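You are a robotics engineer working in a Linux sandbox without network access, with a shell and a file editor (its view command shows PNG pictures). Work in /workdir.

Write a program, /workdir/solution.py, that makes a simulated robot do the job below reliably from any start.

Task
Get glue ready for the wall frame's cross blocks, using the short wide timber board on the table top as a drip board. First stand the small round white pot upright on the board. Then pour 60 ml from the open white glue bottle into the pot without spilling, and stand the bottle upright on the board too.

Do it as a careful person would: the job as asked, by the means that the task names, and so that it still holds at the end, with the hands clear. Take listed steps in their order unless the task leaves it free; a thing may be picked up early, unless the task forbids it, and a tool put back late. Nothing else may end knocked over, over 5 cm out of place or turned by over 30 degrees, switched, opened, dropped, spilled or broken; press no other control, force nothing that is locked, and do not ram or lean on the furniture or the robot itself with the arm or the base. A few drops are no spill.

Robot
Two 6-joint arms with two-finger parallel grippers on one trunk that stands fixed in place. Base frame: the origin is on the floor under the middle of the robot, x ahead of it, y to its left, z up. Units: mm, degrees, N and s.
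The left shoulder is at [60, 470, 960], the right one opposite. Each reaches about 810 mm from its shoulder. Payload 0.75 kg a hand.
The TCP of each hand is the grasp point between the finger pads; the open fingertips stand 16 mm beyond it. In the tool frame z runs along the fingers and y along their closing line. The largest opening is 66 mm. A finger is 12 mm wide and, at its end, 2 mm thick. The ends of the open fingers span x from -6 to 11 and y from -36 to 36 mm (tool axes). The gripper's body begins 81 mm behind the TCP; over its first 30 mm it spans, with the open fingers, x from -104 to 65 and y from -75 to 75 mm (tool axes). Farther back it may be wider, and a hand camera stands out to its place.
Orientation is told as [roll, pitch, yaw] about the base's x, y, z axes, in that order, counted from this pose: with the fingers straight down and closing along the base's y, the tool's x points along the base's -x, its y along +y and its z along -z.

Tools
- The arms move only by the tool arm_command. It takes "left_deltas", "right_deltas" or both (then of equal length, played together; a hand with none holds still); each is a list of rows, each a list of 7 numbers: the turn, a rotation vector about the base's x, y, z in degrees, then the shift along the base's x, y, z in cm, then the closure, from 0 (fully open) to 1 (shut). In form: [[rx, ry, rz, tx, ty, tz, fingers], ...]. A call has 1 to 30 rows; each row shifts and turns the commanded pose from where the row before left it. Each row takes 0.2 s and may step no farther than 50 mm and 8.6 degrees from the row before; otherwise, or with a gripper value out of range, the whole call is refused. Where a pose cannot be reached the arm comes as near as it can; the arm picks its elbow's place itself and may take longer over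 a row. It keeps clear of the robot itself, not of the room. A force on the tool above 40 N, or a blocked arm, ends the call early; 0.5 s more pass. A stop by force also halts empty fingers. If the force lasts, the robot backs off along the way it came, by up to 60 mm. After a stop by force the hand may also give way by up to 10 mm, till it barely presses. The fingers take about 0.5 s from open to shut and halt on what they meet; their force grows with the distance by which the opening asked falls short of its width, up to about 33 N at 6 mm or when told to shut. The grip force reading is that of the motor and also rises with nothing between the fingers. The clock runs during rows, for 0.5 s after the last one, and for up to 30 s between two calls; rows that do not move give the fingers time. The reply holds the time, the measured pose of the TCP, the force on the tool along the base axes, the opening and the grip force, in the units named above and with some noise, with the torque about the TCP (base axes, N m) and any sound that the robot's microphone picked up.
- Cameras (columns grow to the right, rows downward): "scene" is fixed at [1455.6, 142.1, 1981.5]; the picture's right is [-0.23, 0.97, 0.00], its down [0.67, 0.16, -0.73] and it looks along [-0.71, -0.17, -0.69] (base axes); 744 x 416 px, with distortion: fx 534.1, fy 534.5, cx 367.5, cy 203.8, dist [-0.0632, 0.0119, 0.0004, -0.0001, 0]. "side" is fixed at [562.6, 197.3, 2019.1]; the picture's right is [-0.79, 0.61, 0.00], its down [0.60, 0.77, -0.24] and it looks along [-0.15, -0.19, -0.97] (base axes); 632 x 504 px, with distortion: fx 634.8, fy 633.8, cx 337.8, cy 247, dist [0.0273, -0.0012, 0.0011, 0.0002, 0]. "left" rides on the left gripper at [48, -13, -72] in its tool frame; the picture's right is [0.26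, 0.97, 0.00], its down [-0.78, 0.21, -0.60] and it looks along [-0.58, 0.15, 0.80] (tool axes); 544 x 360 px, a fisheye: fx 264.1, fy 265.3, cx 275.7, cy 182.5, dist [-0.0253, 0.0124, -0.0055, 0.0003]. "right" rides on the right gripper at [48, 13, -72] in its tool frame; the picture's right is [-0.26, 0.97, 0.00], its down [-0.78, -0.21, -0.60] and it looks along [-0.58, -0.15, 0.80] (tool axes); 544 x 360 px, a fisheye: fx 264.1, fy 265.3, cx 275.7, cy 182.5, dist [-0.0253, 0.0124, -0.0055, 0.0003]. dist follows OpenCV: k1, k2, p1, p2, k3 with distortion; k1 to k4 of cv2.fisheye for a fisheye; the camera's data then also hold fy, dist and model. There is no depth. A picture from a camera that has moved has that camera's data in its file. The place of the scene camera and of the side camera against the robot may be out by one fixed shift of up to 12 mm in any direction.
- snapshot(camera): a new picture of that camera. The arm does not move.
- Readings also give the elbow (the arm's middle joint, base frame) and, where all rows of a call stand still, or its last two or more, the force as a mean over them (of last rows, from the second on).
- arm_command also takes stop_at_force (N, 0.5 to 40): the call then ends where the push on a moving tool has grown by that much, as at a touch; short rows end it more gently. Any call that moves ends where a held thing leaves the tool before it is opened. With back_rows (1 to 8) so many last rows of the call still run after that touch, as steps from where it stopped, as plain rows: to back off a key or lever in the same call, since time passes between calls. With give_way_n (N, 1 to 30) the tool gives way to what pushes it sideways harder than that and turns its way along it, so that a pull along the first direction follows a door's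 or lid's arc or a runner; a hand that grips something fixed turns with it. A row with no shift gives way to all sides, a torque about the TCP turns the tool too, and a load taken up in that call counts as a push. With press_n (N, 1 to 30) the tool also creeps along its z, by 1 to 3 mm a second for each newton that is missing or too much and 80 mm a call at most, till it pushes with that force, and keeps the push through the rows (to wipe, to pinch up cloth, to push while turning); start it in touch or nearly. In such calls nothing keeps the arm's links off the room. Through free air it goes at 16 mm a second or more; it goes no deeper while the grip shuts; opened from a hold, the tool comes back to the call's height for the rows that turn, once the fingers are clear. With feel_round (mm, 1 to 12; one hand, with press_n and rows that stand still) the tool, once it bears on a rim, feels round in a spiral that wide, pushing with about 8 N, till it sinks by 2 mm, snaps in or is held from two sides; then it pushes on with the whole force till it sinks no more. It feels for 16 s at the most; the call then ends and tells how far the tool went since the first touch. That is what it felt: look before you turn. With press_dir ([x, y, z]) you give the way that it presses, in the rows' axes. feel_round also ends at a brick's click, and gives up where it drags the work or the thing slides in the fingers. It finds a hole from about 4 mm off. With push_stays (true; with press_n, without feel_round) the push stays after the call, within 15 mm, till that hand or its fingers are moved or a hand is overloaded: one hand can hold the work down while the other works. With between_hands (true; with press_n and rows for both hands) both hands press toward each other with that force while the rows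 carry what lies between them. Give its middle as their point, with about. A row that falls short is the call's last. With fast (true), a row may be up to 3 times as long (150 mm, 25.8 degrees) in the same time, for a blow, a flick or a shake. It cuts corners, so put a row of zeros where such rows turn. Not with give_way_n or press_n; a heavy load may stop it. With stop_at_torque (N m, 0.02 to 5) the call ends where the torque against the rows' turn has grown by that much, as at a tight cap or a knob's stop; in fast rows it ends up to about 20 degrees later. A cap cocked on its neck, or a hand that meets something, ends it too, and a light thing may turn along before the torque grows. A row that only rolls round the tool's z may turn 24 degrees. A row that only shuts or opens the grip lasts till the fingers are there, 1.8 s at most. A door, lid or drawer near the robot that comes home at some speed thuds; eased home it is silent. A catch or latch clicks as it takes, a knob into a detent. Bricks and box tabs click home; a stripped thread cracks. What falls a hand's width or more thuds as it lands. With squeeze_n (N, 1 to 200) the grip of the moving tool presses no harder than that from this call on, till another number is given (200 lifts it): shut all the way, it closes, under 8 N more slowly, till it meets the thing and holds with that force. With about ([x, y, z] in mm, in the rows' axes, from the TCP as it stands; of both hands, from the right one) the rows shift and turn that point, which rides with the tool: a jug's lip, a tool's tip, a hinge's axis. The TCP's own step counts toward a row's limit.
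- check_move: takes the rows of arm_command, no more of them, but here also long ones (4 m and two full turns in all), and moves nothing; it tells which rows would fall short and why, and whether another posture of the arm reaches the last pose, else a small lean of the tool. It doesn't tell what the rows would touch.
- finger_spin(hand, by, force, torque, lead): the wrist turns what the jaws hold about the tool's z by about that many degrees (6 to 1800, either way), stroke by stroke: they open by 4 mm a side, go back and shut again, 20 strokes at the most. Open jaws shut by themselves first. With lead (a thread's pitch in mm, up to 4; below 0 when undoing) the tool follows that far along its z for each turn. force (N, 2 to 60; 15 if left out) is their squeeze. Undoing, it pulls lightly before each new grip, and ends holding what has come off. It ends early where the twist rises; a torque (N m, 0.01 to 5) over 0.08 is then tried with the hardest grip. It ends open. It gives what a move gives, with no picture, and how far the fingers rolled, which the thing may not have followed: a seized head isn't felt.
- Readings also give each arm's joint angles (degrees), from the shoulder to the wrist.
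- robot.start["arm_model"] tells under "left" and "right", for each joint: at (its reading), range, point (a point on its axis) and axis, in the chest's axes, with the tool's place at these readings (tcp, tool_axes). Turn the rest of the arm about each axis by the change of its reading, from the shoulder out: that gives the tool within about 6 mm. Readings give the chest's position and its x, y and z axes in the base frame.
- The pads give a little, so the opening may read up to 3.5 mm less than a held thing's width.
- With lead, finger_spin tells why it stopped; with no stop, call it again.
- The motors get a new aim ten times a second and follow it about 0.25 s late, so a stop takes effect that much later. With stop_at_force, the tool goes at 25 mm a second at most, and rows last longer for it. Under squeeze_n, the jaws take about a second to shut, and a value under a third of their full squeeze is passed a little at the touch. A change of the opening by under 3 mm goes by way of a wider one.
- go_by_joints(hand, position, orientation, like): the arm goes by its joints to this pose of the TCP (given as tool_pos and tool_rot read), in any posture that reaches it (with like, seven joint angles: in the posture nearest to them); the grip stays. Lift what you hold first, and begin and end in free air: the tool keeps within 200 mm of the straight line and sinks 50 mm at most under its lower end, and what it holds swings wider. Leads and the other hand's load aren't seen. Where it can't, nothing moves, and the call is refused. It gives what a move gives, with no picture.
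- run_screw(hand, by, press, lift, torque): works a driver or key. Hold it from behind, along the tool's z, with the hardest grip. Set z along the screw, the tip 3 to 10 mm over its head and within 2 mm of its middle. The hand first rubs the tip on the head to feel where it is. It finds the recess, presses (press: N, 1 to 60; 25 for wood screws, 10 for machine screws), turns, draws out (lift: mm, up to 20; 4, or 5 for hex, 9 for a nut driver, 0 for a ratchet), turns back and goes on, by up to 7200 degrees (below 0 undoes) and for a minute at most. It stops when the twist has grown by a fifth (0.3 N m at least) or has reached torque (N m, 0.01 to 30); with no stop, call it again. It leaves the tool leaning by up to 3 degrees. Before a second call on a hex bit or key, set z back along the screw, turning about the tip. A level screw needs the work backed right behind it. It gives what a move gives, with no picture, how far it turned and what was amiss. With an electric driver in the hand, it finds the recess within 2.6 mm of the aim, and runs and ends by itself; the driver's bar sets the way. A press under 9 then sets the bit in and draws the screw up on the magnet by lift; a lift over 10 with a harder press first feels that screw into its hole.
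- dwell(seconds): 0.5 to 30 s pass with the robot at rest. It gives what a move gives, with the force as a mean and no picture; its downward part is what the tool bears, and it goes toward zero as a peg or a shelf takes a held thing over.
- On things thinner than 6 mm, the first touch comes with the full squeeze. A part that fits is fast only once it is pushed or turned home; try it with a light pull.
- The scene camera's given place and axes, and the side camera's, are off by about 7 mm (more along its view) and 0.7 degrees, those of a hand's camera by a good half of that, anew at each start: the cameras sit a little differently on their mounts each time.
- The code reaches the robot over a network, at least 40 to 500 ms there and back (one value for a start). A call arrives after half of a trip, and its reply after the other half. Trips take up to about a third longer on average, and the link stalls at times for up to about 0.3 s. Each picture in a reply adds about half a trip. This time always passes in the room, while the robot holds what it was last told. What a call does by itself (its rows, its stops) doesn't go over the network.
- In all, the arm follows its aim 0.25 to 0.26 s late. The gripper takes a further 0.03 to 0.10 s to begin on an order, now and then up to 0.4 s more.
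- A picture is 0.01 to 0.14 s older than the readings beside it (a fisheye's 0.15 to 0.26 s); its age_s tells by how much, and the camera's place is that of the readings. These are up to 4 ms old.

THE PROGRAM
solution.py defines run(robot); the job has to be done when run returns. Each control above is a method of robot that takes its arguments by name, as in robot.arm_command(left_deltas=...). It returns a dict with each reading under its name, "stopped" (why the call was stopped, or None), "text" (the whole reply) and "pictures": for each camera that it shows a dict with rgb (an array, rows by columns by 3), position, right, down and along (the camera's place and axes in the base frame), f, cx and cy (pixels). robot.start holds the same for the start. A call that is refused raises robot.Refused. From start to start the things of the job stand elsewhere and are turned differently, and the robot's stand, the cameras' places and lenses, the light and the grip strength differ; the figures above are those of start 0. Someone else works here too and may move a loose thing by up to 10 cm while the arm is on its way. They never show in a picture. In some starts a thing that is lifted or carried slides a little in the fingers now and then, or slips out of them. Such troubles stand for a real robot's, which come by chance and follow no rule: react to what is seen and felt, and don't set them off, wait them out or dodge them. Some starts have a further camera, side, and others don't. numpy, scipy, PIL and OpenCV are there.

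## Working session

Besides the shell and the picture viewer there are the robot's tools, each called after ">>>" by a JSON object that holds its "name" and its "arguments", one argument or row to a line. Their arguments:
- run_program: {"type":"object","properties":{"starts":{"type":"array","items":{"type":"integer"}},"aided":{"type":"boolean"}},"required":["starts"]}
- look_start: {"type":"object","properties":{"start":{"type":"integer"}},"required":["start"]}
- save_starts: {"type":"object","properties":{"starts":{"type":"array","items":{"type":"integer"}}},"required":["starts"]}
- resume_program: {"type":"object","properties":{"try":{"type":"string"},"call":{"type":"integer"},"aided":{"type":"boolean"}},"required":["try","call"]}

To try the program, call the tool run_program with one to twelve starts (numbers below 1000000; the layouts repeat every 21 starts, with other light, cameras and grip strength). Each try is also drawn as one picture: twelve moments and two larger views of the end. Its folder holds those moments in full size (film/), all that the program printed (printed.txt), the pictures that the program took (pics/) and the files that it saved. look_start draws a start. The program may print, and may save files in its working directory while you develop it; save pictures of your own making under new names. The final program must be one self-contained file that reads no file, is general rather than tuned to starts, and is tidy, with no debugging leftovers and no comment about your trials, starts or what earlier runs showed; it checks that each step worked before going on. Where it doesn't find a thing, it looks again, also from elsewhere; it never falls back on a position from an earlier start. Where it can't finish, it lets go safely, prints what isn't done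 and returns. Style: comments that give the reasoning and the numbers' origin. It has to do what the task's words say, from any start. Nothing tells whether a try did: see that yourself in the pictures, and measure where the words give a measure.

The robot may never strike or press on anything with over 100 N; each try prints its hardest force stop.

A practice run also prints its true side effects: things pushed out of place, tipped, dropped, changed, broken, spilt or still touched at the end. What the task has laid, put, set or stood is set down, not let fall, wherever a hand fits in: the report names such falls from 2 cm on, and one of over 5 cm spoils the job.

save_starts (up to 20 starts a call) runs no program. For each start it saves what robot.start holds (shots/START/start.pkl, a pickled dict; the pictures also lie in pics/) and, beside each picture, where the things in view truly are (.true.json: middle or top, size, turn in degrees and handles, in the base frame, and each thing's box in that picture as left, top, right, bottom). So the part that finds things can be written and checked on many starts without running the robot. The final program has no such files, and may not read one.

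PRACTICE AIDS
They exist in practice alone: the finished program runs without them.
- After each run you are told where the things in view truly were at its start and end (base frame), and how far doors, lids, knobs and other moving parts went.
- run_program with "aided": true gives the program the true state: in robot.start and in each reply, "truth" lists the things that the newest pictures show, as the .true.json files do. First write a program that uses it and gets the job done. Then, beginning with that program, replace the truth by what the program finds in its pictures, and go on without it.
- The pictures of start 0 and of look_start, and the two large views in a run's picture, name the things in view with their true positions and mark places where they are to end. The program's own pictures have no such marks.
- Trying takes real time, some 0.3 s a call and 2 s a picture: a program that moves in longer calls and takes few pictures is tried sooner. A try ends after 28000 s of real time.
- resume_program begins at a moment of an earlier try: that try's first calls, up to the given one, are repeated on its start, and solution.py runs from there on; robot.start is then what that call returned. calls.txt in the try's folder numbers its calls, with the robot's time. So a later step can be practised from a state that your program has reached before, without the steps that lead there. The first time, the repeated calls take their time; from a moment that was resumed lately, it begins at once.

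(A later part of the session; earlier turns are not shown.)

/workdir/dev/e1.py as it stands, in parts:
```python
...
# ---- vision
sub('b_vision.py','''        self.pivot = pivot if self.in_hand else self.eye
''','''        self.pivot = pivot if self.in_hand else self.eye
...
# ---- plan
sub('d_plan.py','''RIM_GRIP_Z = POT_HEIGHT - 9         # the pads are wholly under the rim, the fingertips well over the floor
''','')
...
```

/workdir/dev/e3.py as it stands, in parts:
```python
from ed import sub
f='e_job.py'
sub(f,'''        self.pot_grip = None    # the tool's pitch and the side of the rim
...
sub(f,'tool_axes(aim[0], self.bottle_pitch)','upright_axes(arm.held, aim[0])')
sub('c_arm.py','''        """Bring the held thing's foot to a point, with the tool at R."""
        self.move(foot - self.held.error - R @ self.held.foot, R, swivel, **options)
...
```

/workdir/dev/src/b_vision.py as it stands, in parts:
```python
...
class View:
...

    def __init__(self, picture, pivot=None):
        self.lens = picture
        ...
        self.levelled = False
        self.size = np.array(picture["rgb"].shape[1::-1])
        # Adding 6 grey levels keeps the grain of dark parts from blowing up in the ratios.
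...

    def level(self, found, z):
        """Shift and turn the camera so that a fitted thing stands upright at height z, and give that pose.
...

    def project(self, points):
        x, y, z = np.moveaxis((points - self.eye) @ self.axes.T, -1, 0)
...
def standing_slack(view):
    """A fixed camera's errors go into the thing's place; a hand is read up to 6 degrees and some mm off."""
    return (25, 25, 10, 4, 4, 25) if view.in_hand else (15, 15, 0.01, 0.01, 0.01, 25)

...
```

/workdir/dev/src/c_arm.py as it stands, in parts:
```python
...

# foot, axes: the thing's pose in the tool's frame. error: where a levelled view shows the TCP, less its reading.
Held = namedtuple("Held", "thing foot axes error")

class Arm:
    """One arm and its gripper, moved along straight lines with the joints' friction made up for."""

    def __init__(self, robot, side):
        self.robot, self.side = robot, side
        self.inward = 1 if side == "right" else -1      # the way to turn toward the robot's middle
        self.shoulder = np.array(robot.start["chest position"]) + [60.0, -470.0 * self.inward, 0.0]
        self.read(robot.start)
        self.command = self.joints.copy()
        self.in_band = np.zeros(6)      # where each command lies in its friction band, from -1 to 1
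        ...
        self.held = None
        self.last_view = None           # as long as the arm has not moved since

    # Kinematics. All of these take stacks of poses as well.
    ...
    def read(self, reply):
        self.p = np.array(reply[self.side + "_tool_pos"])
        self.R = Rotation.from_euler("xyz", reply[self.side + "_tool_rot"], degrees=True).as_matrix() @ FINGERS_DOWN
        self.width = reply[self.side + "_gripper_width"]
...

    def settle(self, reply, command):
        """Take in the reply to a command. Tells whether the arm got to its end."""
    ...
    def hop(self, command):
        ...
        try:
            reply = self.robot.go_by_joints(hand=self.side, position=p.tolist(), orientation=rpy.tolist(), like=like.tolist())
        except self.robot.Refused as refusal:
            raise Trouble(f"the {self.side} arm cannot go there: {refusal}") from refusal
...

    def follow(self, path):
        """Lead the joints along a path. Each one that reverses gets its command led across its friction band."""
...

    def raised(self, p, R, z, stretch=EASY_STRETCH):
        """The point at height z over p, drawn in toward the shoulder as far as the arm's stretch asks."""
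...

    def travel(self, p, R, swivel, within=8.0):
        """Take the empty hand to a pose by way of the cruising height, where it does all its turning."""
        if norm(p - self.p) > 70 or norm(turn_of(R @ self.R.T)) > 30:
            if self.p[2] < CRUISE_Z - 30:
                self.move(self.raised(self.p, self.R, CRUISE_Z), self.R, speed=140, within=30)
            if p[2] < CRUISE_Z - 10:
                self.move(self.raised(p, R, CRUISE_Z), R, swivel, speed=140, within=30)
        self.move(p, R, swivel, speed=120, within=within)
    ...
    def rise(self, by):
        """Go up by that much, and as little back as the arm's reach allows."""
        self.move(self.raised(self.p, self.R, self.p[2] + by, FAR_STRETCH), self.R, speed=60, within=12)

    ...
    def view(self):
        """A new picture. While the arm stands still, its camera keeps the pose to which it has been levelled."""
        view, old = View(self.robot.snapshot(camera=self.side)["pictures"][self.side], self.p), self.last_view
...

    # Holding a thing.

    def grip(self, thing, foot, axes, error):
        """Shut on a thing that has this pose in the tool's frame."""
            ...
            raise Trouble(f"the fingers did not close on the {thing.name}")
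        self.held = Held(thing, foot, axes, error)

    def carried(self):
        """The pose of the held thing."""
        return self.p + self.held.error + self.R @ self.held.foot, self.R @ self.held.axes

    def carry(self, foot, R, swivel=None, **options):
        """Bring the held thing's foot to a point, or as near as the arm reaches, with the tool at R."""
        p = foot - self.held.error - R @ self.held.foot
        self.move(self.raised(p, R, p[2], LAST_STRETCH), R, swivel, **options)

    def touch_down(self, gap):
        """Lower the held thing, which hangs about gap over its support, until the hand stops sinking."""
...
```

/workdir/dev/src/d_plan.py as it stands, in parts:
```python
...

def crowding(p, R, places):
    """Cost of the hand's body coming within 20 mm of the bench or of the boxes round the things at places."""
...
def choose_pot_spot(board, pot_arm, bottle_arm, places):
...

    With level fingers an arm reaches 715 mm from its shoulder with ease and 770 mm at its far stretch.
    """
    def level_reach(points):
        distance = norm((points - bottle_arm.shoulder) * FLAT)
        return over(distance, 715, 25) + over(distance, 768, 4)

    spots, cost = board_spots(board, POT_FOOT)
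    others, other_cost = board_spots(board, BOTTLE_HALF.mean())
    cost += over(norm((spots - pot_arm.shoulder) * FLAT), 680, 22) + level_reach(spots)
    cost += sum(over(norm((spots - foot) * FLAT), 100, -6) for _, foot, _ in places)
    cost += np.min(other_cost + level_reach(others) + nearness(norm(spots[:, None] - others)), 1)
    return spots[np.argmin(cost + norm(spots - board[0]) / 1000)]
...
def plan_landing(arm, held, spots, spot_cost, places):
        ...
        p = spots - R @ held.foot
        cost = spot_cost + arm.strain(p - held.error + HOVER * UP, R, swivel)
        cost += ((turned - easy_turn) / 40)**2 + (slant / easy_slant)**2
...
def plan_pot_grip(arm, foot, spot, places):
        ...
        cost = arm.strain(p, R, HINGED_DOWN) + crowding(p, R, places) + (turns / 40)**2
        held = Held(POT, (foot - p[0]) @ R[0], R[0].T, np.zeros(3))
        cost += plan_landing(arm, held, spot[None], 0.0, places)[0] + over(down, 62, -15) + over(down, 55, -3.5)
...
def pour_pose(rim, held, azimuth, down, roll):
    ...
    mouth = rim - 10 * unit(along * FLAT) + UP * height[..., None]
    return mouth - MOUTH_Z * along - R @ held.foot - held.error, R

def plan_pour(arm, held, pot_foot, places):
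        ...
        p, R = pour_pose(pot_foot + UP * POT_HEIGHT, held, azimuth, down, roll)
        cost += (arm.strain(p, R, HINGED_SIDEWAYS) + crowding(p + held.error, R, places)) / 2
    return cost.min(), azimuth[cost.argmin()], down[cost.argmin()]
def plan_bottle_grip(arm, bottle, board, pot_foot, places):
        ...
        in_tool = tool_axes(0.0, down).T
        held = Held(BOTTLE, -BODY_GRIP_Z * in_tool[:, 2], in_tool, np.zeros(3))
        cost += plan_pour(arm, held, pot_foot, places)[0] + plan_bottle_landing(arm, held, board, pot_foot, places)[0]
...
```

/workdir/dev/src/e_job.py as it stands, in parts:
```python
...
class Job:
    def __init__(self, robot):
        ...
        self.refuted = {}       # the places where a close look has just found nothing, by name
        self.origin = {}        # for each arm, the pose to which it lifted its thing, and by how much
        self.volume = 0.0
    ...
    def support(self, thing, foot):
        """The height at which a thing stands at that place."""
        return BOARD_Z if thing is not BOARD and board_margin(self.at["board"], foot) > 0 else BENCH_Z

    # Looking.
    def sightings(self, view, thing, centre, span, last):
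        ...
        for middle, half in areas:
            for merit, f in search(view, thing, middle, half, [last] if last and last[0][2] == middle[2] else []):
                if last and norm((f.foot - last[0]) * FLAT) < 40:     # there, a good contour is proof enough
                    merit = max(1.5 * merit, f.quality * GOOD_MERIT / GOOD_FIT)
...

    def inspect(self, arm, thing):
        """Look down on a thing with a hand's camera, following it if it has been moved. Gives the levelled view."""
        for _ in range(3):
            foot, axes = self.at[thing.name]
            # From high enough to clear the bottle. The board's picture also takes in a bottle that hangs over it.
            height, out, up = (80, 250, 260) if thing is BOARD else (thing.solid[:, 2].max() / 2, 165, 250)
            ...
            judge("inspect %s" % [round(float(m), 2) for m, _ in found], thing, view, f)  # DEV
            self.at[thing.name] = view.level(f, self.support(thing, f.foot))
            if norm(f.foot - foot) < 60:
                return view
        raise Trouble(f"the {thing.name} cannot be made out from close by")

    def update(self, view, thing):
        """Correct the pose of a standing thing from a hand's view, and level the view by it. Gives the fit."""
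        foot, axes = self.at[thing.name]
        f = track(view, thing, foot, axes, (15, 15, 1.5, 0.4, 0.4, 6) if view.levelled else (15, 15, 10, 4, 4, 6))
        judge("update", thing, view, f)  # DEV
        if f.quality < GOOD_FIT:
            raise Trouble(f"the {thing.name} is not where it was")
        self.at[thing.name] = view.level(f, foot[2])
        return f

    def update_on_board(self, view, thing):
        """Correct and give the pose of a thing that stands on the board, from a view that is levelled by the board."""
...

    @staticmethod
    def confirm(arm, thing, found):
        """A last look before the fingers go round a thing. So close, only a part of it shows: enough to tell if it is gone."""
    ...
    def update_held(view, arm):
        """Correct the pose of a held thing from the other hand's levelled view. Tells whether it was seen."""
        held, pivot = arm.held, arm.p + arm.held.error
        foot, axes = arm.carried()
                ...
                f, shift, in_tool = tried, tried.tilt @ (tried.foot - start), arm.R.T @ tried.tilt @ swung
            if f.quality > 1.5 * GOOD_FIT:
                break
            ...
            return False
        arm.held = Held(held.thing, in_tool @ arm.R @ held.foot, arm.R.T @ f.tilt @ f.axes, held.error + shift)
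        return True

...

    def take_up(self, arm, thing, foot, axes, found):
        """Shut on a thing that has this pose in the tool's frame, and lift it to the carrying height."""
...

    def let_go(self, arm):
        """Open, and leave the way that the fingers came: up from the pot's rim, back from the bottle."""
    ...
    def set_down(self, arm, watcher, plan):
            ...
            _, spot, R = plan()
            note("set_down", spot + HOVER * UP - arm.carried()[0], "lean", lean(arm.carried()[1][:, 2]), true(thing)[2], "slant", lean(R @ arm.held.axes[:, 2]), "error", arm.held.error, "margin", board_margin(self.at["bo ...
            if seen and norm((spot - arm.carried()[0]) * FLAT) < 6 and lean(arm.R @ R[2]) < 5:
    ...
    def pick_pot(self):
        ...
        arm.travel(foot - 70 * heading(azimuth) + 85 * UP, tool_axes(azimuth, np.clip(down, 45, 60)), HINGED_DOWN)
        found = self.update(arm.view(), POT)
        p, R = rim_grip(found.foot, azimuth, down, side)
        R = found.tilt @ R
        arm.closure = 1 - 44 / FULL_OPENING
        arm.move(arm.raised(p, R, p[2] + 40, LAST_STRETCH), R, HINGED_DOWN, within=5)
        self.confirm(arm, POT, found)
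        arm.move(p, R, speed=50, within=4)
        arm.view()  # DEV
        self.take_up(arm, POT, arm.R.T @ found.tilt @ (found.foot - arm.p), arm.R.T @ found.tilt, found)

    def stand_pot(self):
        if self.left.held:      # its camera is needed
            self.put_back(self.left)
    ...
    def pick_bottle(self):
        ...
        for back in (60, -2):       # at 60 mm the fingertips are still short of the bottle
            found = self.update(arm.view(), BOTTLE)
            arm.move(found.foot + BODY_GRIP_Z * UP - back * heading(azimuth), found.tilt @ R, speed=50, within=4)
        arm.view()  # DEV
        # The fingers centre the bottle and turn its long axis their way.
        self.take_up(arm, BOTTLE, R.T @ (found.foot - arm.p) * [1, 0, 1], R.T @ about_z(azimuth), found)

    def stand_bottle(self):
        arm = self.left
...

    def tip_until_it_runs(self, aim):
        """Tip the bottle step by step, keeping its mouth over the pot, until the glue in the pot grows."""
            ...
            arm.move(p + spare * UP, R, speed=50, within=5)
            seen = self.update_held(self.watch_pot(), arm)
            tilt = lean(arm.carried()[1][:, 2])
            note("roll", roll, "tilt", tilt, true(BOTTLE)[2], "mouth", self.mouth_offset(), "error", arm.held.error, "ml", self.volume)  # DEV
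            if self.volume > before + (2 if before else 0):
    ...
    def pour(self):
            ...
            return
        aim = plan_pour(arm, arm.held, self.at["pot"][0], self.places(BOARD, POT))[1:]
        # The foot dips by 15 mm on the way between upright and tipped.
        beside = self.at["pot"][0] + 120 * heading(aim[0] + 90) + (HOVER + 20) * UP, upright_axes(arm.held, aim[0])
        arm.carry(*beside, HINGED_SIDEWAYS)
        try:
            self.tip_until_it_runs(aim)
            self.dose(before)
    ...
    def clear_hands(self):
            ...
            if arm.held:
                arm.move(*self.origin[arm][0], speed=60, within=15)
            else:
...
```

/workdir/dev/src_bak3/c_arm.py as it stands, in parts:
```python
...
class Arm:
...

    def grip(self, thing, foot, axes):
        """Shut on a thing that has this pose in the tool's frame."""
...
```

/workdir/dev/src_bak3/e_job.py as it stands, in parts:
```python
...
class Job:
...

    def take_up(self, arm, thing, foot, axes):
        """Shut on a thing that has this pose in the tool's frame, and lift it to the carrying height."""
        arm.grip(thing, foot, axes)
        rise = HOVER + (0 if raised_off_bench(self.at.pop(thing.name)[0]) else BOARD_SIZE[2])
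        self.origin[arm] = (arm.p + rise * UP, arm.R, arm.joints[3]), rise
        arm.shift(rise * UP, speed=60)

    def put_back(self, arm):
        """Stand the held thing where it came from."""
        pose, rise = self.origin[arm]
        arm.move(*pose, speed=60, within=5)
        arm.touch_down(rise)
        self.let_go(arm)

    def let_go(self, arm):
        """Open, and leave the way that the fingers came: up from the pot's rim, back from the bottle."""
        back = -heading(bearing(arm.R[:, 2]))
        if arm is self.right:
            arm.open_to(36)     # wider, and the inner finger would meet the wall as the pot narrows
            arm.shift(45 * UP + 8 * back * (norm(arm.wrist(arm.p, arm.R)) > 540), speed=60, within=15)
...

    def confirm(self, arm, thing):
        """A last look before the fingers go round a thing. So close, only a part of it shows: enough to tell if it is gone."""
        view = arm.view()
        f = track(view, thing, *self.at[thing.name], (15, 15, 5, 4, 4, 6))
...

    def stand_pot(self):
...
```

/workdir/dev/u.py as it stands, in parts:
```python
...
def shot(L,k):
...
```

```bash
cd /workdir/dev; python3 tr.py ../runs/020_start13 174 186; cat > e4.py <<'EOF'
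from ed import sub
def cut(f,a,b,new):
    s=open('src/'+f).read(); i=s.index(a); j=s.index(b,i); sub(f,s[i:j],new)
f='b_vision.py'
cut(f,'    def __init__(self, picture, pivot=None):','        self.size =','''    def __init__(self, picture, arm=None):
        self.lens, self.arm = picture, arm
        self.place_camera()
''')
cut(f,'    def level(','    def project(','''    def place_camera(self):
        """The camera's pose as given, with what is known of its hand's error taken out. A hand tilts about its TCP."""
        self.pivot = self.eye = np.array(self.lens["position"], float)
        self.axes = np.array([self.lens["right"], self.lens["down"], self.lens["along"]], float)
        if self.arm:
            self.pivot, self.axes = self.arm.p, self.axes @ self.arm.tilt
            self.eye = self.pivot + (self.eye + self.arm.error - self.pivot) @ self.arm.tilt

''')
s=open('src/'+f).read().replace('view.in_hand','view.arm'); open('src/'+f,'w').write(s)
f='c_arm.py'
cut(f,"# foot, axes: the thing's pose in the tool's","\n\nclass Arm",'''Held = namedtuple("Held", "thing foot axes")     # the thing's pose is in the tool's frame
''')
sub(f,'''    """One arm and its gripper, moved along straight lines with the joints' friction made up for."""
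''','''    """One arm and its gripper, moved along straight lines with the joints' friction made up for.

    The hand truly lies up to 30 mm and 7 degrees from where it is read. What the pictures show of that is kept in
    error, which shifts the whole arm, and in tilt, which holds for its camera until it moves again.
    """
''')
sub(f,'''        self.read(robot.start)
''','''        self.error = np.zeros(3)
        self.read(robot.start)
''')
sub(f,'''        self.last_view = None           # as long as the arm has not moved since
''','')
sub(f,'''        self.last_view = None
        done''','''        done''')
sub(f,'''        self.p = np.array(reply[self.side + "_tool_pos"])
''','''        self.p = reply[self.side + "_tool_pos"] + self.error
        self.tilt, self.levelled = np.eye(3), False
''')
sub(f,'''    def settle(self''','''    def correct(self, shift):
        self.error, self.shoulder, self.p = self.error + shift, self.shoulder + shift, self.p + shift

    def settle(self''')
cut(f,'        try:\n            reply = self.robot.go_by_joints','    def follow(','''        try:
            reply = self.robot.go_by_joints(hand=self.side, position=(p - self.error).tolist(), orientation=rpy.tolist(),
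                                            like=like.tolist())
        except self.robot.Refused:      # it finds no way near the end of the arm's reach; rows come as near as they can
            note("hop refused", self.joints, command)  # DEV
            return self.play([command])
        return self.settle(reply, command)

''')
sub(f,'''        if norm(p - self.p) > 70 or norm(turn_of(R @ self.R.T)) > 30:
''','''        if norm(p - self.p) > 70 or norm(turn_of(R @ self.R.T)) > 30:
            self.correct(-self.error)       # in another posture the error is another
''')
cut(f,'        """A new picture. While','\n    # Holding a thing.','''        return View(self.robot.snapshot(camera=self.side)["pictures"][self.side], self)
''')
sub(f,'def grip(self, thing, foot, axes, error):','def grip(self, thing, foot, axes):')
sub(f,'Held(thing, foot, axes, error)','Held(thing, foot, axes)')
sub(f,'self.p + self.held.error + self.R','self.p + self.R')
cut(f,'''    def carry(self''','    def touch_down','''    def carry(self, foot, R, swivel=None, **options):
        """Bring the held thing's foot to a point, or as near as the arm reaches, with the tool at R."""
        self.move(self.drawn_in(foot - R @ self.held.foot, R, LAST_STRETCH), R, swivel, **options)

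''')
cut(f,'    def raised(','    def travel(','''    def drawn_in(self, p, R, stretch):
        """p, drawn level toward the shoulder until the arm is stretched no more than that."""
        while norm(self.wrist(p, R)) > stretch and norm(self.wrist(p, R) * FLAT) > 50:
            p = p - 2 * unit(self.wrist(p, R) * FLAT)
        return p

''')
sub(f,'self.raised(self.p, self.R, CRUISE_Z)','self.drawn_in(self.p * FLAT + CRUISE_Z * UP, self.R, EASY_STRETCH)')
sub(f,'self.raised(p, R, CRUISE_Z)','self.drawn_in(p * FLAT + CRUISE_Z * UP, R, EASY_STRETCH)')
sub(f,'self.raised(self.p, self.R, self.p[2] + by, FAR_STRETCH)','self.drawn_in(self.p + by * UP, self.R, FAR_STRETCH)')
f='d_plan.py'
sub(f,'p - held.error + HOVER','p + HOVER'); sub(f,', R[0].T, np.zeros(3))',', R[0].T)'); sub(f,' - R @ held.foot - held.error, R',' - R @ held.foot, R')
sub(f,'crowding(p + held.error, R','crowding(p, R'); sub(f,'in_tool, np.zeros(3))','in_tool)')
sub(f,'''    With level fingers an arm reaches 715 mm from its shoulder with ease and 770 mm at its far stretch.
    """
    def level_reach(points):
        distance = norm((points - bottle_arm.shoulder) * FLAT)
        return over(distance, 715, 25) + over(distance, 768, 4)
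''','''    With level fingers an arm reaches 715 mm from its shoulder with ease and 772 mm at its far stretch. Pouring needs
    a reserve, since the tipped bottle's weight draws the hand short.
    """
    def level_reach(points, reserve):
        distance = norm((points - bottle_arm.shoulder) * FLAT)
        return over(distance, 715, 25) + over(distance + reserve, 772, 4)
''')
sub(f,'level_reach(spots)','level_reach(spots, 10)'); sub(f,'level_reach(others)','level_reach(others, 0)')
f='e_job.py'
sub(f,"self.origin = {}        # for each arm, the pose to which it lifted its thing, and by how much","self.origin = {}        # for each arm, the joints with which it had lifted its thing, and by how much")
sub(f,'''    def inspect(self''','''    def level(self, view, thing, f):
        """Take in the fit of a standing thing in a hand's view.

        Such a thing is upright and at a known height, so its tilt and height in the view are the hand's errors. So are
        the first 25 mm of its shift, unless the hand has been levelled already; the rest is a move of the thing.
        """
        arm, z = view.arm, self.support(thing, f.foot)
        shift = (self.at[thing.name][0] - f.foot) * FLAT
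        shift *= 0 if arm.levelled else 25 / max(norm(shift), 25)
        self.at[thing.name] = (f.foot + shift) * FLAT + z * UP, f.axes
        arm.correct(self.at[thing.name][0] - f.foot)
        arm.tilt, arm.levelled = arm.tilt @ f.tilt, True
        view.place_camera()

    def inspect(self''')
sub(f,'''            self.at[thing.name] = view.level(f, self.support(thing, f.foot))
            if norm(f.foot - foot) < 60:
                return view
''','''            if norm(f.foot - foot) < 60:
                self.level(view, thing, f)
                return view
            self.at[thing.name] = f.foot * FLAT + self.support(thing, f.foot) * UP, f.axes
''')
cut(f,'    def update(self','    def update_on_board','''    def update(self, view, thing):
        """Follow up a standing thing in a hand's view, and level the view by it."""
        f = track(view, thing, *self.at[thing.name], (15, 15, 1.5, 0.4, 0.4, 6) if view.arm.levelled else (15, 15, 10, 4, 4, 6))
        judge("update", thing, view, f)  # DEV
        if f.quality < GOOD_FIT:
            raise Trouble(f"the {thing.name} is not where it was")
        self.level(view, thing, f)

''')
cut(f,'    @staticmethod\n    def confirm','    @staticmethod\n    def update_held','''    def confirm(self, arm, thing):
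        """A last look before the fingers go round a thing. So close, only a part of it shows: enough to tell if it is gone."""
        view = arm.view()
        f = track(view, thing, *self.at[thing.name], (15, 15, 5, 4, 4, 6))
        judge("confirm", thing, view, f)  # DEV
        if f.quality < 0.7 * GOOD_FIT or norm((f.foot - self.at[thing.name][0]) * FLAT) > 14:
            raise Trouble(f"the {thing.name} is not where it was")

''')
sub(f,"held, pivot = arm.held, arm.p + arm.held.error","held, pivot = arm.held, arm.p")
sub(f,"if f.quality > 1.5 * GOOD_FIT:","if f.quality > 1.25 * GOOD_FIT:")
sub(f,''', arm.R.T @ f.tilt @ f.axes, held.error + shift)
''',''', arm.R.T @ f.tilt @ f.axes)
        arm.correct(shift)
''')
cut(f,'    def take_up(','    def let_go(','''    def take_up(self, arm, thing, foot, axes):
        """Shut on a thing that has this pose in the tool's frame, and lift it to the carrying height."""
        arm.grip(thing, foot, axes)
        rise = BOARD_Z + HOVER - self.at.pop(thing.name)[0][2]
        self.origin[arm] = arm.joints, 0.0
        arm.rise(rise)
        self.origin[arm] = arm.joints, rise

    def carry_back(self, arm):
        """Bring the held thing over the place where it came from, which is known to be clear."""
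        joints, _ = self.origin[arm]
        arm.move(*arm.pose_at(joints), joints[3], speed=60)

    def put_back(self, arm):
        self.carry_back(arm)
        arm.touch_down(self.origin[arm][1])
        self.let_go(arm)

''')
sub(f,'"error", arm.held.error, "margin"','"error", arm.error, "margin"'); sub(f,' - arm.held.error - R @',' - R @'); sub(f,'"error", arm.held.error, "ml"','"error", arm.error, "ml", ',) if 0 else sub(f,'"error", arm.held.error, "ml"','"error", arm.error, "str", norm(arm.wrist(arm.p, arm.R)), "ml"')
cut(f,'        found = self.update(arm.view(), POT)','    def stand_pot','''        self.update(arm.view(), POT)
        foot, tilt = self.at["pot"][0], arm.tilt
        p, R = rim_grip(foot, azimuth, down, side)
        R = tilt @ R
        arm.closure = 1 - 44 / FULL_OPENING
        arm.move(arm.drawn_in(p + 40 * UP, R, LAST_STRETCH), R, HINGED_DOWN, within=5)
        self.confirm(arm, POT)
        arm.move(p, R, speed=50, within=4)
        arm.view()  # DEV
        self.take_up(arm, POT, (foot - arm.p) @ tilt.T @ arm.R, arm.R.T @ tilt)

''')
cut(f,'            found = self.update(arm.view(), BOTTLE)','    def stand_bottle','''            self.update(arm.view(), BOTTLE)
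            arm.move(self.at["bottle"][0] + BODY_GRIP_Z * UP - back * heading(azimuth), arm.tilt @ R, speed=50, within=4)
        arm.view()  # DEV
        # The fingers centre the bottle and turn its long axis their way.
        self.take_up(arm, BOTTLE, (self.at["bottle"][0] - arm.p) @ R * [1, 0, 1], R.T @ about_z(azimuth))

''')
cut(f,'    def tip_until_it_runs','            seen = self.update_held(self.watch_pot(), arm)','''    def pouring_aim(self):
        return plan_pour(self.left, self.left.held, self.at["pot"][0], self.places(BOARD, POT))[1:]

    def tip_until_it_runs(self):
        """Tip the bottle step by step, keeping its mouth over the pot, until the glue in the pot grows."""
        arm, before, roll, doubts = self.left, self.volume, SAFE_ROLL, 0
        spare = 25      # the loaded arm sags by up to that much unseen
        while True:
            if roll == SAFE_ROLL:
                aim = self.pouring_aim()
            p, R = pour_pose(self.at["pot"][0] + POT_HEIGHT * UP, arm.held, *aim, roll)
            arm.move(arm.drawn_in(p + spare * UP, R, LAST_STRETCH), R, speed=50, within=5)
''')
cut(f,'        aim = plan_pour(arm','        arm.carry(*beside, HINGED','''        azimuth = self.pouring_aim()[0]
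        # The foot dips by 15 mm on the way between upright and tipped.
        beside = self.at["pot"][0] + 120 * heading(azimuth + 90) + (HOVER + 20) * UP, upright_axes(arm.held, azimuth)
''')
sub(f,'self.tip_until_it_runs(aim)','self.tip_until_it_runs()')
sub(f,"arm.move(*self.origin[arm][0], speed=60, within=15)","self.carry_back(arm)")
EOF
python3 e4.py
python3 - <<'EOF'
s=open('/workdir/dev/u.py').read()
s=s.replace("M.View(pic,np.array(s['r'][s['cam']+'_tool_pos']) if s['cam'] in('left','right') else None)","M.View(pic,FakeArm(np.array(s['r'][s['cam']+'_tool_pos'])) if s['cam'] in('left','right') else None)")
s=s.replace("def shot(","class FakeArm:\n    def __init__(s,p): s.p=p; s.error=np.zeros(3); s.tilt=np.eye(3); s.levelled=False\ndef shot(")
open('/workdir/dev/u.py','w').write(s)
s=open('/workdir/dev/t4.py').read().replace(",R.T,np.zeros(3))",",R.T)").replace(",A,np.zeros(3))",",A); L_.correct(np.array([0,12.,-5]))"); open('/workdir/dev/t4.py','w').write(s)
EOF
python3 build.py dev; python3 t4.py; python3 -m pyflakes main.py 2>&1 | head
```

```text
174.1 r p [ 486. -249. 1174.] q [ 8.6  7.8 89.2 76.2 52.8 93. ] lag [-0.4 -1.9 -0.2  0.2  0.4 -0.1] band [-1.  -0.7 -0.   1.   1.  -1. ] F [15.  4.  3.] 
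181.1 l p [ 592.  -70. 1062.] q [-46.   60.1  29.9   7.5  14.8  -5.7] lag [ 0.2 -0.5 -1.3 -0.9 -0.8  0.9] band [ 1.   1.  -0.6 -1.  -1.   1. ] F [-22.  22.  -4.] 
182.0 l p [ 593.  -71. 1058.] q [-45.9  60.4  30.4   6.6  13.7  -5.3] lag [ 0.2 -0.4 -0.9 -0.8 -0.1  0.8] band [ 0.8  1.   0.2 -0.7  0.9  0.8] F [-5.  4.  1.] 
185.1 l p [ 594.  -73. 1050.] q [-46.5  60.6  34.2  37.4   6.8 -36.3] lag [ 0.1 -3.3 -0.3  3.8 -0.7 -3.6] band [ 0.1 -1.   1.   1.  -0.9 -1. ] F [  9. -23. -11.] 
0 pot d55 s-1 slant 20 str 486 568 margin 52 | grip d20 skew 0 str 419 | pour 0.1 turn 30 d25 [446, 446, 456] | stand 0.2 margin 69 dist 135 turn 18 slant 0 str 526 0.8 0.6 s
1 pot d55 s-1 slant 10 str 501 559 margin 62 | grip d15 skew 15 str 508 | pour 0.5 turn 25 d15 [563, 564, 571] | stand 1.2 margin 52 dist 100 turn 18 slant 0 str 514 0.8 0.6 s
2 pot d55 s-1 slant 10 str 518 562 margin 69 | grip d20 skew 0 str 498 | pour 0.1 turn 30 d25 [505, 506, 515] | stand 0.0 margin 60 dist 120 turn 18 slant 0 str 428 0.6 0.5 s
3 pot d55 s-1 slant 5 str 417 552 margin 62 | grip d15 skew 0 str 415 | pour 1.4 turn 25 d15 [573, 574, 581] | stand 1.2 margin 52 dist 100 turn 18 slant 0 str 555 0.8 0.5 s
4 pot d55 s-1 slant 15 str 468 573 margin 60 | grip d20 skew 0 str 448 | pour 0.1 turn 30 d25 [466, 467, 477] | stand 0.2 margin 62 dist 135 turn 18 slant 0 str 543 0.9 0.6 s
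5 pot d45 s1 slant 5 str 592 554 margin 69 | grip d20 skew 0 str 499 | pour 0.1 turn 30 d25 [515, 516, 526] | stand 0.0 margin 62 dist 120 turn 18 slant 0 str 448 0.8 0.4 s
6 pot d65 s-1 slant 0 str 437 405 margin 52 | grip d5 skew 0 str 457 | pour 0.7 turn 25 d10 [564, 564, 570] | stand 13.8 margin 39 dist 91 turn -6 slant 9 str 582 0.9 0.6 s
7 pot d65 s-1 slant 0 str 450 555 margin 67 | grip d15 skew 0 str 442 | pour 0.1 turn 30 d15 [551, 551, 558] | stand 2.0 margin 55 dist 113 turn 6 slant 0 str 579 0.8 0.5 s
8 pot d55 s-1 slant 0 str 527 556 margin 69 | grip d20 skew 5 str 544 | pour 0.6 turn 25 d20 [559, 560, 569] | stand 0.0 margin 60 dist 120 turn 18 slant 0 str 493 1.1 0.5 s
9 pot d55 s-1 slant 5 str 550 558 margin 52 | grip d5 skew 0 str 470 | pour 1.1 turn 25 d10 [569, 569, 575] | stand 16.0 margin 40 dist 91 turn -6 slant 9 str 589 0.9 0.6 s
10 pot d55 s-1 slant 15 str 494 569 margin 52 | grip d20 skew 0 str 499 | pour 0.1 turn 30 d25 [523, 525, 534] | stand 1.2 margin 55 dist 109 turn 6 slant 0 str 568 0.8 0.5 s
11 pot d55 s-1 slant 10 str 534 561 margin 69 | grip d20 skew 0 str 329 | pour 0.1 turn 30 d25 [509, 510, 520] | stand 0.0 margin 67 dist 127 turn 18 slant 0 str 447 0.7 0.4 s
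12 pot d55 s1 slant 15 str 517 566 margin 59 | grip d20 skew 0 str 539 | pour 0.1 turn 30 d25 [433, 434, 444] | stand 0.0 margin 62 dist 135 turn 18 slant 0 str 385 0.8 0.5 s
13 pot d60 s-1 slant 0 str 430 541 margin 59 | grip d15 skew 0 str 461 | pour 0.0 turn 30 d15 [550, 550, 557] | stand 5.7 margin 47 dist 106 turn -6 slant 4 str 587 0.7 0.5 s
14 pot d55 s-1 slant 10 str 386 561 margin 54 | grip d10 skew 0 str 433 | pour 3.7 turn 25 d15 [581, 583, 590] | stand 2.8 margin 45 dist 97 turn 12 slant 0 str 561 0.8 0.5 s
15 pot d60 s-1 slant 0 str 406 544 margin 52 | grip d10 skew 0 str 369 | pour 0.0 turn 30 d10 [543, 541, 547] | stand 16.6 margin 40 dist 87 turn -12 slant 7 str 588 0.9 0.5 s
16 pot d55 s-1 slant 10 str 455 563 margin 67 | grip d20 skew 0 str 422 | pour 0.1 turn 30 d25 [523, 524, 534] | stand 0.0 margin 62 dist 127 turn 18 slant 0 str 456 0.7 0.5 s
17 pot d55 s1 slant 5 str 527 560 margin 62 | grip d15 skew 0 str 394 | pour 0.7 turn 25 d15 [567, 568, 575] | stand 1.2 margin 52 dist 100 turn 18 slant 0 str 538 0.8 0.6 s
18 pot d60 s-1 slant 0 str 407 558 margin 52 | grip d10 skew 0 str 484 | pour 0.1 turn 30 d15 [549, 549, 556] | stand 9.3 margin 40 dist 87 turn 12 slant 4 str 584 0.7 0.4 s
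19 pot d55 s1 slant 15 str 521 580 margin 52 | grip d20 skew 0 str 438 | pour 0.1 turn 30 d25 [524, 525, 535] | stand 0.0 margin 62 dist 142 turn 18 slant 0 str 464 0.9 0.5 s
20 pot d55 s1 slant 15 str 521 577 margin 52 | grip d20 skew 0 str 434 | pour 0.1 turn 30 d25 [493, 494, 504] | stand 0.2 margin 62 dist 122 turn 18 slant 0 str 554 0.6 0.4 s
python3.13: No module named pyflakes
```

```bash
cd /workdir/dev; cat > e5.py <<'EOF'
from ed import sub
f='e_job.py'
sub(f,'''        """The height at which a thing stands at that place."""
        return BOARD_Z if thing is not BOARD and board_margin(self.at["board"], foot) > 0 else BENCH_Z
''','''        """The height at which a thing stands whose foot is seen there. Near the board's edge the height seen decides."""
        if thing is BOARD or board_margin(self.at["board"], foot) + (foot[2] - (BENCH_Z + BOARD_Z) / 2) / 2 < 0:
            return BENCH_Z
        return BOARD_Z
''')
sub(f,'''            for merit, f in search(view, thing, middle, half, [last] if last and last[0][2] == middle[2] else []):
                if last and norm((f.foot - last[0]) * FLAT) < 40:''','''            guesses = [last] if last and last[0][2] == middle[2] else []
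            for merit, f in search(view, thing, middle, half, guesses):
                if guesses and norm((f.foot - last[0]) * FLAT) < 40:''')
sub(f,'def level(self, view, thing, f):','def level(self, view, thing, f, z):')
sub(f,'arm, z = view.arm, self.support(thing, f.foot)','arm = view.arm')
sub(f,'''            if norm(f.foot - foot) < 60:
                self.level(view, thing, f)
                return view
            self.at[thing.name] = f.foot * FLAT + self.support(thing, f.foot) * UP, f.axes
''','''            z = self.support(thing, f.foot)
            if norm(f.foot - foot) < 60:
                self.level(view, thing, f, z)
                return view
            self.at[thing.name] = f.foot * FLAT + z * UP, f.axes
''')
sub(f,'''        f = track(view, thing, *self.at[thing.name], (15, 15, 1.5,''','''        foot, axes = self.at[thing.name]
        f = track(view, thing, foot, axes, (15, 15, 1.5,''')
sub(f,'''        self.level(view, thing, f)

''','''        self.level(view, thing, f, foot[2])

''')
EOF
python3 e5.py; python3 build.py dev
```

```text
(no output)
```

>>> {"name": "run_program", "arguments": {
  "starts": [15,18,3,19,12,20,4,7],
  "aided": true
}}

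```text
start 15: the program ran to its end; ended at 594 s after 253 calls; force stops 0; side effects: none; picture: runs/021_start15/film.png
truly, at the start (base frame, mm): glue pot middle [523.0, -407.0, 923.0], turned 57.0 degrees; dusty timber offcut middle [595.0, -114.0, 919.0], turned 155.0 degrees; glue bottle middle [521.0, 188.0, 984.0], turned -11.0 degrees
truly, at the end (base frame, mm): glue pot middle [578.0, -88.0, 961.0], turned 88.0 degrees; dusty timber offcut middle [595.0, -114.0, 919.0], turned 155.0 degrees; glue bottle middle [519.0, 181.0, 984.0], turned -10.0 degrees
truly, parts that move: clamp screw turns from 0 (shut) to 5400 (open) degrees: 0 at the start, 0 to 0 on the way, 0 at the end; clamp pad slides from 0 (shut) to 60 (open) mm: 0 at the start, 0 to 0 on the way, 0 at the end
Trouble: the left arm cannot reach the place.
Trouble: the bottle's mouth cannot be seen over the pot.
Trouble: the bottle's mouth cannot be seen over the pot.
Trouble: the bottle's mouth cannot be seen over the pot.
Trouble: the bottle's mouth cannot be seen over the pot.
Trouble: the bottle's mouth cannot be seen over the pot.
Trouble: the bottle's mouth cannot be seen over the pot.
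Not done: the glue is not poured; the bottle is not on the board.

start 18: the program ran to its end; ended at 229 s after 128 calls; force stops 0; side effects: none; picture: runs/021_start18/film.png
truly, at the start (base frame, mm): glue pot middle [519.0, -379.0, 923.0], turned -30.0 degrees; dusty timber offcut middle [519.0, -163.0, 919.0], turned 91.0 degrees; glue bottle middle [593.0, 222.0, 984.0], turned 107.0 degrees
truly, at the end (base frame, mm): glue pot middle [503.0, -154.0, 961.0], turned -9.0 degrees; dusty timber offcut middle [519.0, -163.0, 919.0], turned 92.0 degrees; glue bottle middle [534.0, -76.0, 1022.0], turned 149.0 degrees
truly, parts that move: clamp screw turns from 0 (shut) to 5400 (open) degrees: 0 at the start, 0 to 0 on the way, 0 at the end; clamp pad slides from 0 (shut) to 60 (open) mm: 0 at the start, 0 to 0 on the way, 0 at the end
Done: pot and bottle stand on the board, with 63 ml of glue in the pot.

start 3: the program ran to its end; ended at 753 s after 184 calls; force stops 0; side effects: glue bottle tipped; spilled 69 ml or g; glue bottle was dropped, not set down; something was spilt; picture: runs/021_start3/film.png
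truly, at the start (base frame, mm): glue pot middle [535.0, -322.0, 923.0], turned -22.0 degrees; dusty timber offcut middle [556.0, -82.0, 919.0], turned 1.0 degrees; glue bottle middle [591.0, 192.0, 984.0], turned -28.0 degrees
truly, at the end (base frame, mm): glue pot middle [567.0, -78.0, 961.0], turned -8.0 degrees; dusty timber offcut middle [556.0, -82.0, 919.0], turned 1.0 degrees; glue bottle middle [550.0, 117.0, 922.0], turned 7.0 degrees
truly, parts that move: clamp screw turns from 0 (shut) to 5400 (open) degrees: 0 at the start, 0 to 0 on the way, 0 at the end
Trouble: the bottle's mouth cannot be seen over the pot.
Trouble: the bottle slipped out of the fingers.
Trouble: the bottle is nowhere to be seen.
Trouble: the bottle is nowhere to be seen.
Trouble: the bottle is nowhere to be seen.
Trouble: the bottle cannot be made out from close by.
Trouble: the bottle is not where it was.
Not done: the glue is not poured; the bottle is not on the board.

start 19: the program ran to its end; ended at 273 s after 140 calls; force stops 0; side effects: none; picture: runs/021_start19/film.png
truly, at the start (base frame, mm): glue pot middle [618.0, -230.0, 923.0], turned -2.0 degrees; dusty timber offcut middle [590.0, 118.0, 919.0], turned -90.0 degrees; glue bottle middle [648.0, 389.0, 984.0], turned -30.0 degrees
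truly, at the end (base frame, mm): glue pot middle [574.0, 26.0, 961.0], turned -15.0 degrees; dusty timber offcut middle [590.0, 118.0, 919.0], turned -90.0 degrees; glue bottle middle [596.0, 162.0, 1022.0], turned -13.0 degrees
truly, parts that move: clamp screw turns from 0 (shut) to 5400 (open) degrees: 0 at the start, 0 to 0 on the way, 0 at the end; clamp pad slides from 0 (shut) to 60 (open) mm: 0 at the start, 0 to 0 on the way, 0 at the end
Trouble: there is nothing under the bottle to stand it on.
Done: pot and bottle stand on the board, with 63 ml of glue in the pot.

start 12: the program ran to its end; ended at 198 s after 124 calls; force stops 0; side effects: none; picture: runs/021_start12/film.png
truly, at the start (base frame, mm): glue pot middle [580.0, -164.0, 923.0], turned -70.0 degrees; dusty timber offcut middle [509.0, 163.0, 919.0], turned -96.0 degrees; glue bottle middle [673.0, 341.0, 984.0], turned 117.0 degrees
truly, at the end (base frame, mm): glue pot middle [475.0, 84.0, 961.0], turned -71.0 degrees; dusty timber offcut middle [509.0, 163.0, 919.0], turned -96.0 degrees; glue bottle middle [506.0, 192.0, 1022.0], turned 167.0 degrees
truly, parts that move: clamp screw turns from 0 (shut) to 5400 (open) degrees: 0 at the start, 0 to 0 on the way, 0 at the end; clamp pad slides from 0 (shut) to 60 (open) mm: 0 at the start, 0 to 0 on the way, 0 at the end
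Done: pot and bottle stand on the board, with 60 ml of glue in the pot.

start 20: the program ran to its end; ended at 233 s after 133 calls; force stops 0; side effects: none; picture: runs/021_start20/film.png
truly, at the start (base frame, mm): glue pot middle [586.0, -166.0, 923.0], turned 166.0 degrees; dusty timber offcut middle [624.0, 96.0, 919.0], turned -162.0 degrees; glue bottle middle [616.0, 274.0, 984.0], turned 138.0 degrees
truly, at the end (base frame, mm): glue pot middle [547.0, 49.0, 961.0], turned 176.0 degrees; dusty timber offcut middle [624.0, 96.0, 919.0], turned -162.0 degrees; glue bottle middle [648.0, 109.0, 1022.0], turned 157.0 degrees
truly, parts that move: clamp screw turns from 0 (shut) to 5400 (open) degrees: 0 at the start, 0 to 0 on the way, 0 at the end; clamp pad slides from 0 (shut) to 60 (open) mm: 0 at the start, 0 to 0 on the way, 0 at the end
Done: pot and bottle stand on the board, with 59 ml of glue in the pot.

start 4: the program ran to its end; ended at 286 s after 136 calls; force stops 0; side effects: none; picture: runs/021_start4/film.png
truly, at the start (base frame, mm): glue pot middle [595.0, -335.0, 923.0], turned -48.0 degrees; dusty timber offcut middle [595.0, 101.0, 919.0], turned -163.0 degrees; glue bottle middle [615.0, 271.0, 984.0], turned -170.0 degrees
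truly, at the end (base frame, mm): glue pot middle [518.0, 64.0, 961.0], turned -41.0 degrees; dusty timber offcut middle [595.0, 101.0, 919.0], turned -163.0 degrees; glue bottle middle [644.0, 111.0, 1022.0], turned 166.0 degrees
truly, parts that move: clamp screw turns from 0 (shut) to 5400 (open) degrees: 0 at the start, 0 to 0 on the way, 0 at the end; clamp pad slides from 0 (shut) to 60 (open) mm: 0 at the start, 0 to 0 on the way, 0 at the end
Done: pot and bottle stand on the board, with 58 ml of glue in the pot.

start 7: the program ran to its end; ended at 215 s after 127 calls; force stops 0; side effects: none; picture: runs/021_start7/film.png
truly, at the start (base frame, mm): glue pot middle [510.0, -261.0, 923.0], turned 148.0 degrees; dusty timber offcut middle [568.0, -67.0, 919.0], turned -155.0 degrees; glue bottle middle [584.0, 279.0, 984.0], turned -62.0 degrees
truly, at the end (base frame, mm): glue pot middle [509.0, -91.0, 961.0], turned 162.0 degrees; dusty timber offcut middle [568.0, -67.0, 919.0], turned -155.0 degrees; glue bottle middle [606.0, -42.0, 1022.0], turned -42.0 degrees
truly, parts that move: clamp screw turns from 0 (shut) to 5400 (open) degrees: 0 at the start, 0 to 0 on the way, 0 at the end; clamp pad slides from 0 (shut) to 60 (open) mm: 0 at the start, 0 to 0 on the way, 0 at the end
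Done: pot and bottle stand on the board, with 58 ml of glue in the pot.
```

```bash
cd /workdir; ls runs | tail -20; wc -l dev/src/*; cat dev/n.sh
```

```text
018_start1
018_start2
019_start0
019_start2
019_start5
019_start9
020_start13
020_start14
020_start15
020_start2
020_start6
020_start9
021_start12
021_start15
021_start18
021_start19
021_start20
021_start3
021_start4
021_start7
  106 dev/src/a_head.py
  327 dev/src/b_vision.py
  264 dev/src/c_arm.py
  171 dev/src/d_plan.py
  432 dev/src/e_job.py
 1300 total
#!/bin/bash
# short notes
grep -v "update pot #[0-9]* q 0.[4-7]" /workdir/runs/$1/notes.txt | grep -v "pulse\|held 0 bottle #[0-9]* q 0.[345].* yaw .* tilt \[ *-*[01]\.[0-9]* *-*[01]\.[0-9]* *\]" | awk '/ roll /{r++; if(r>3 && $0 !~ /ml [1-9]/) next} {print}' | cut -c1-${2:-170}
```

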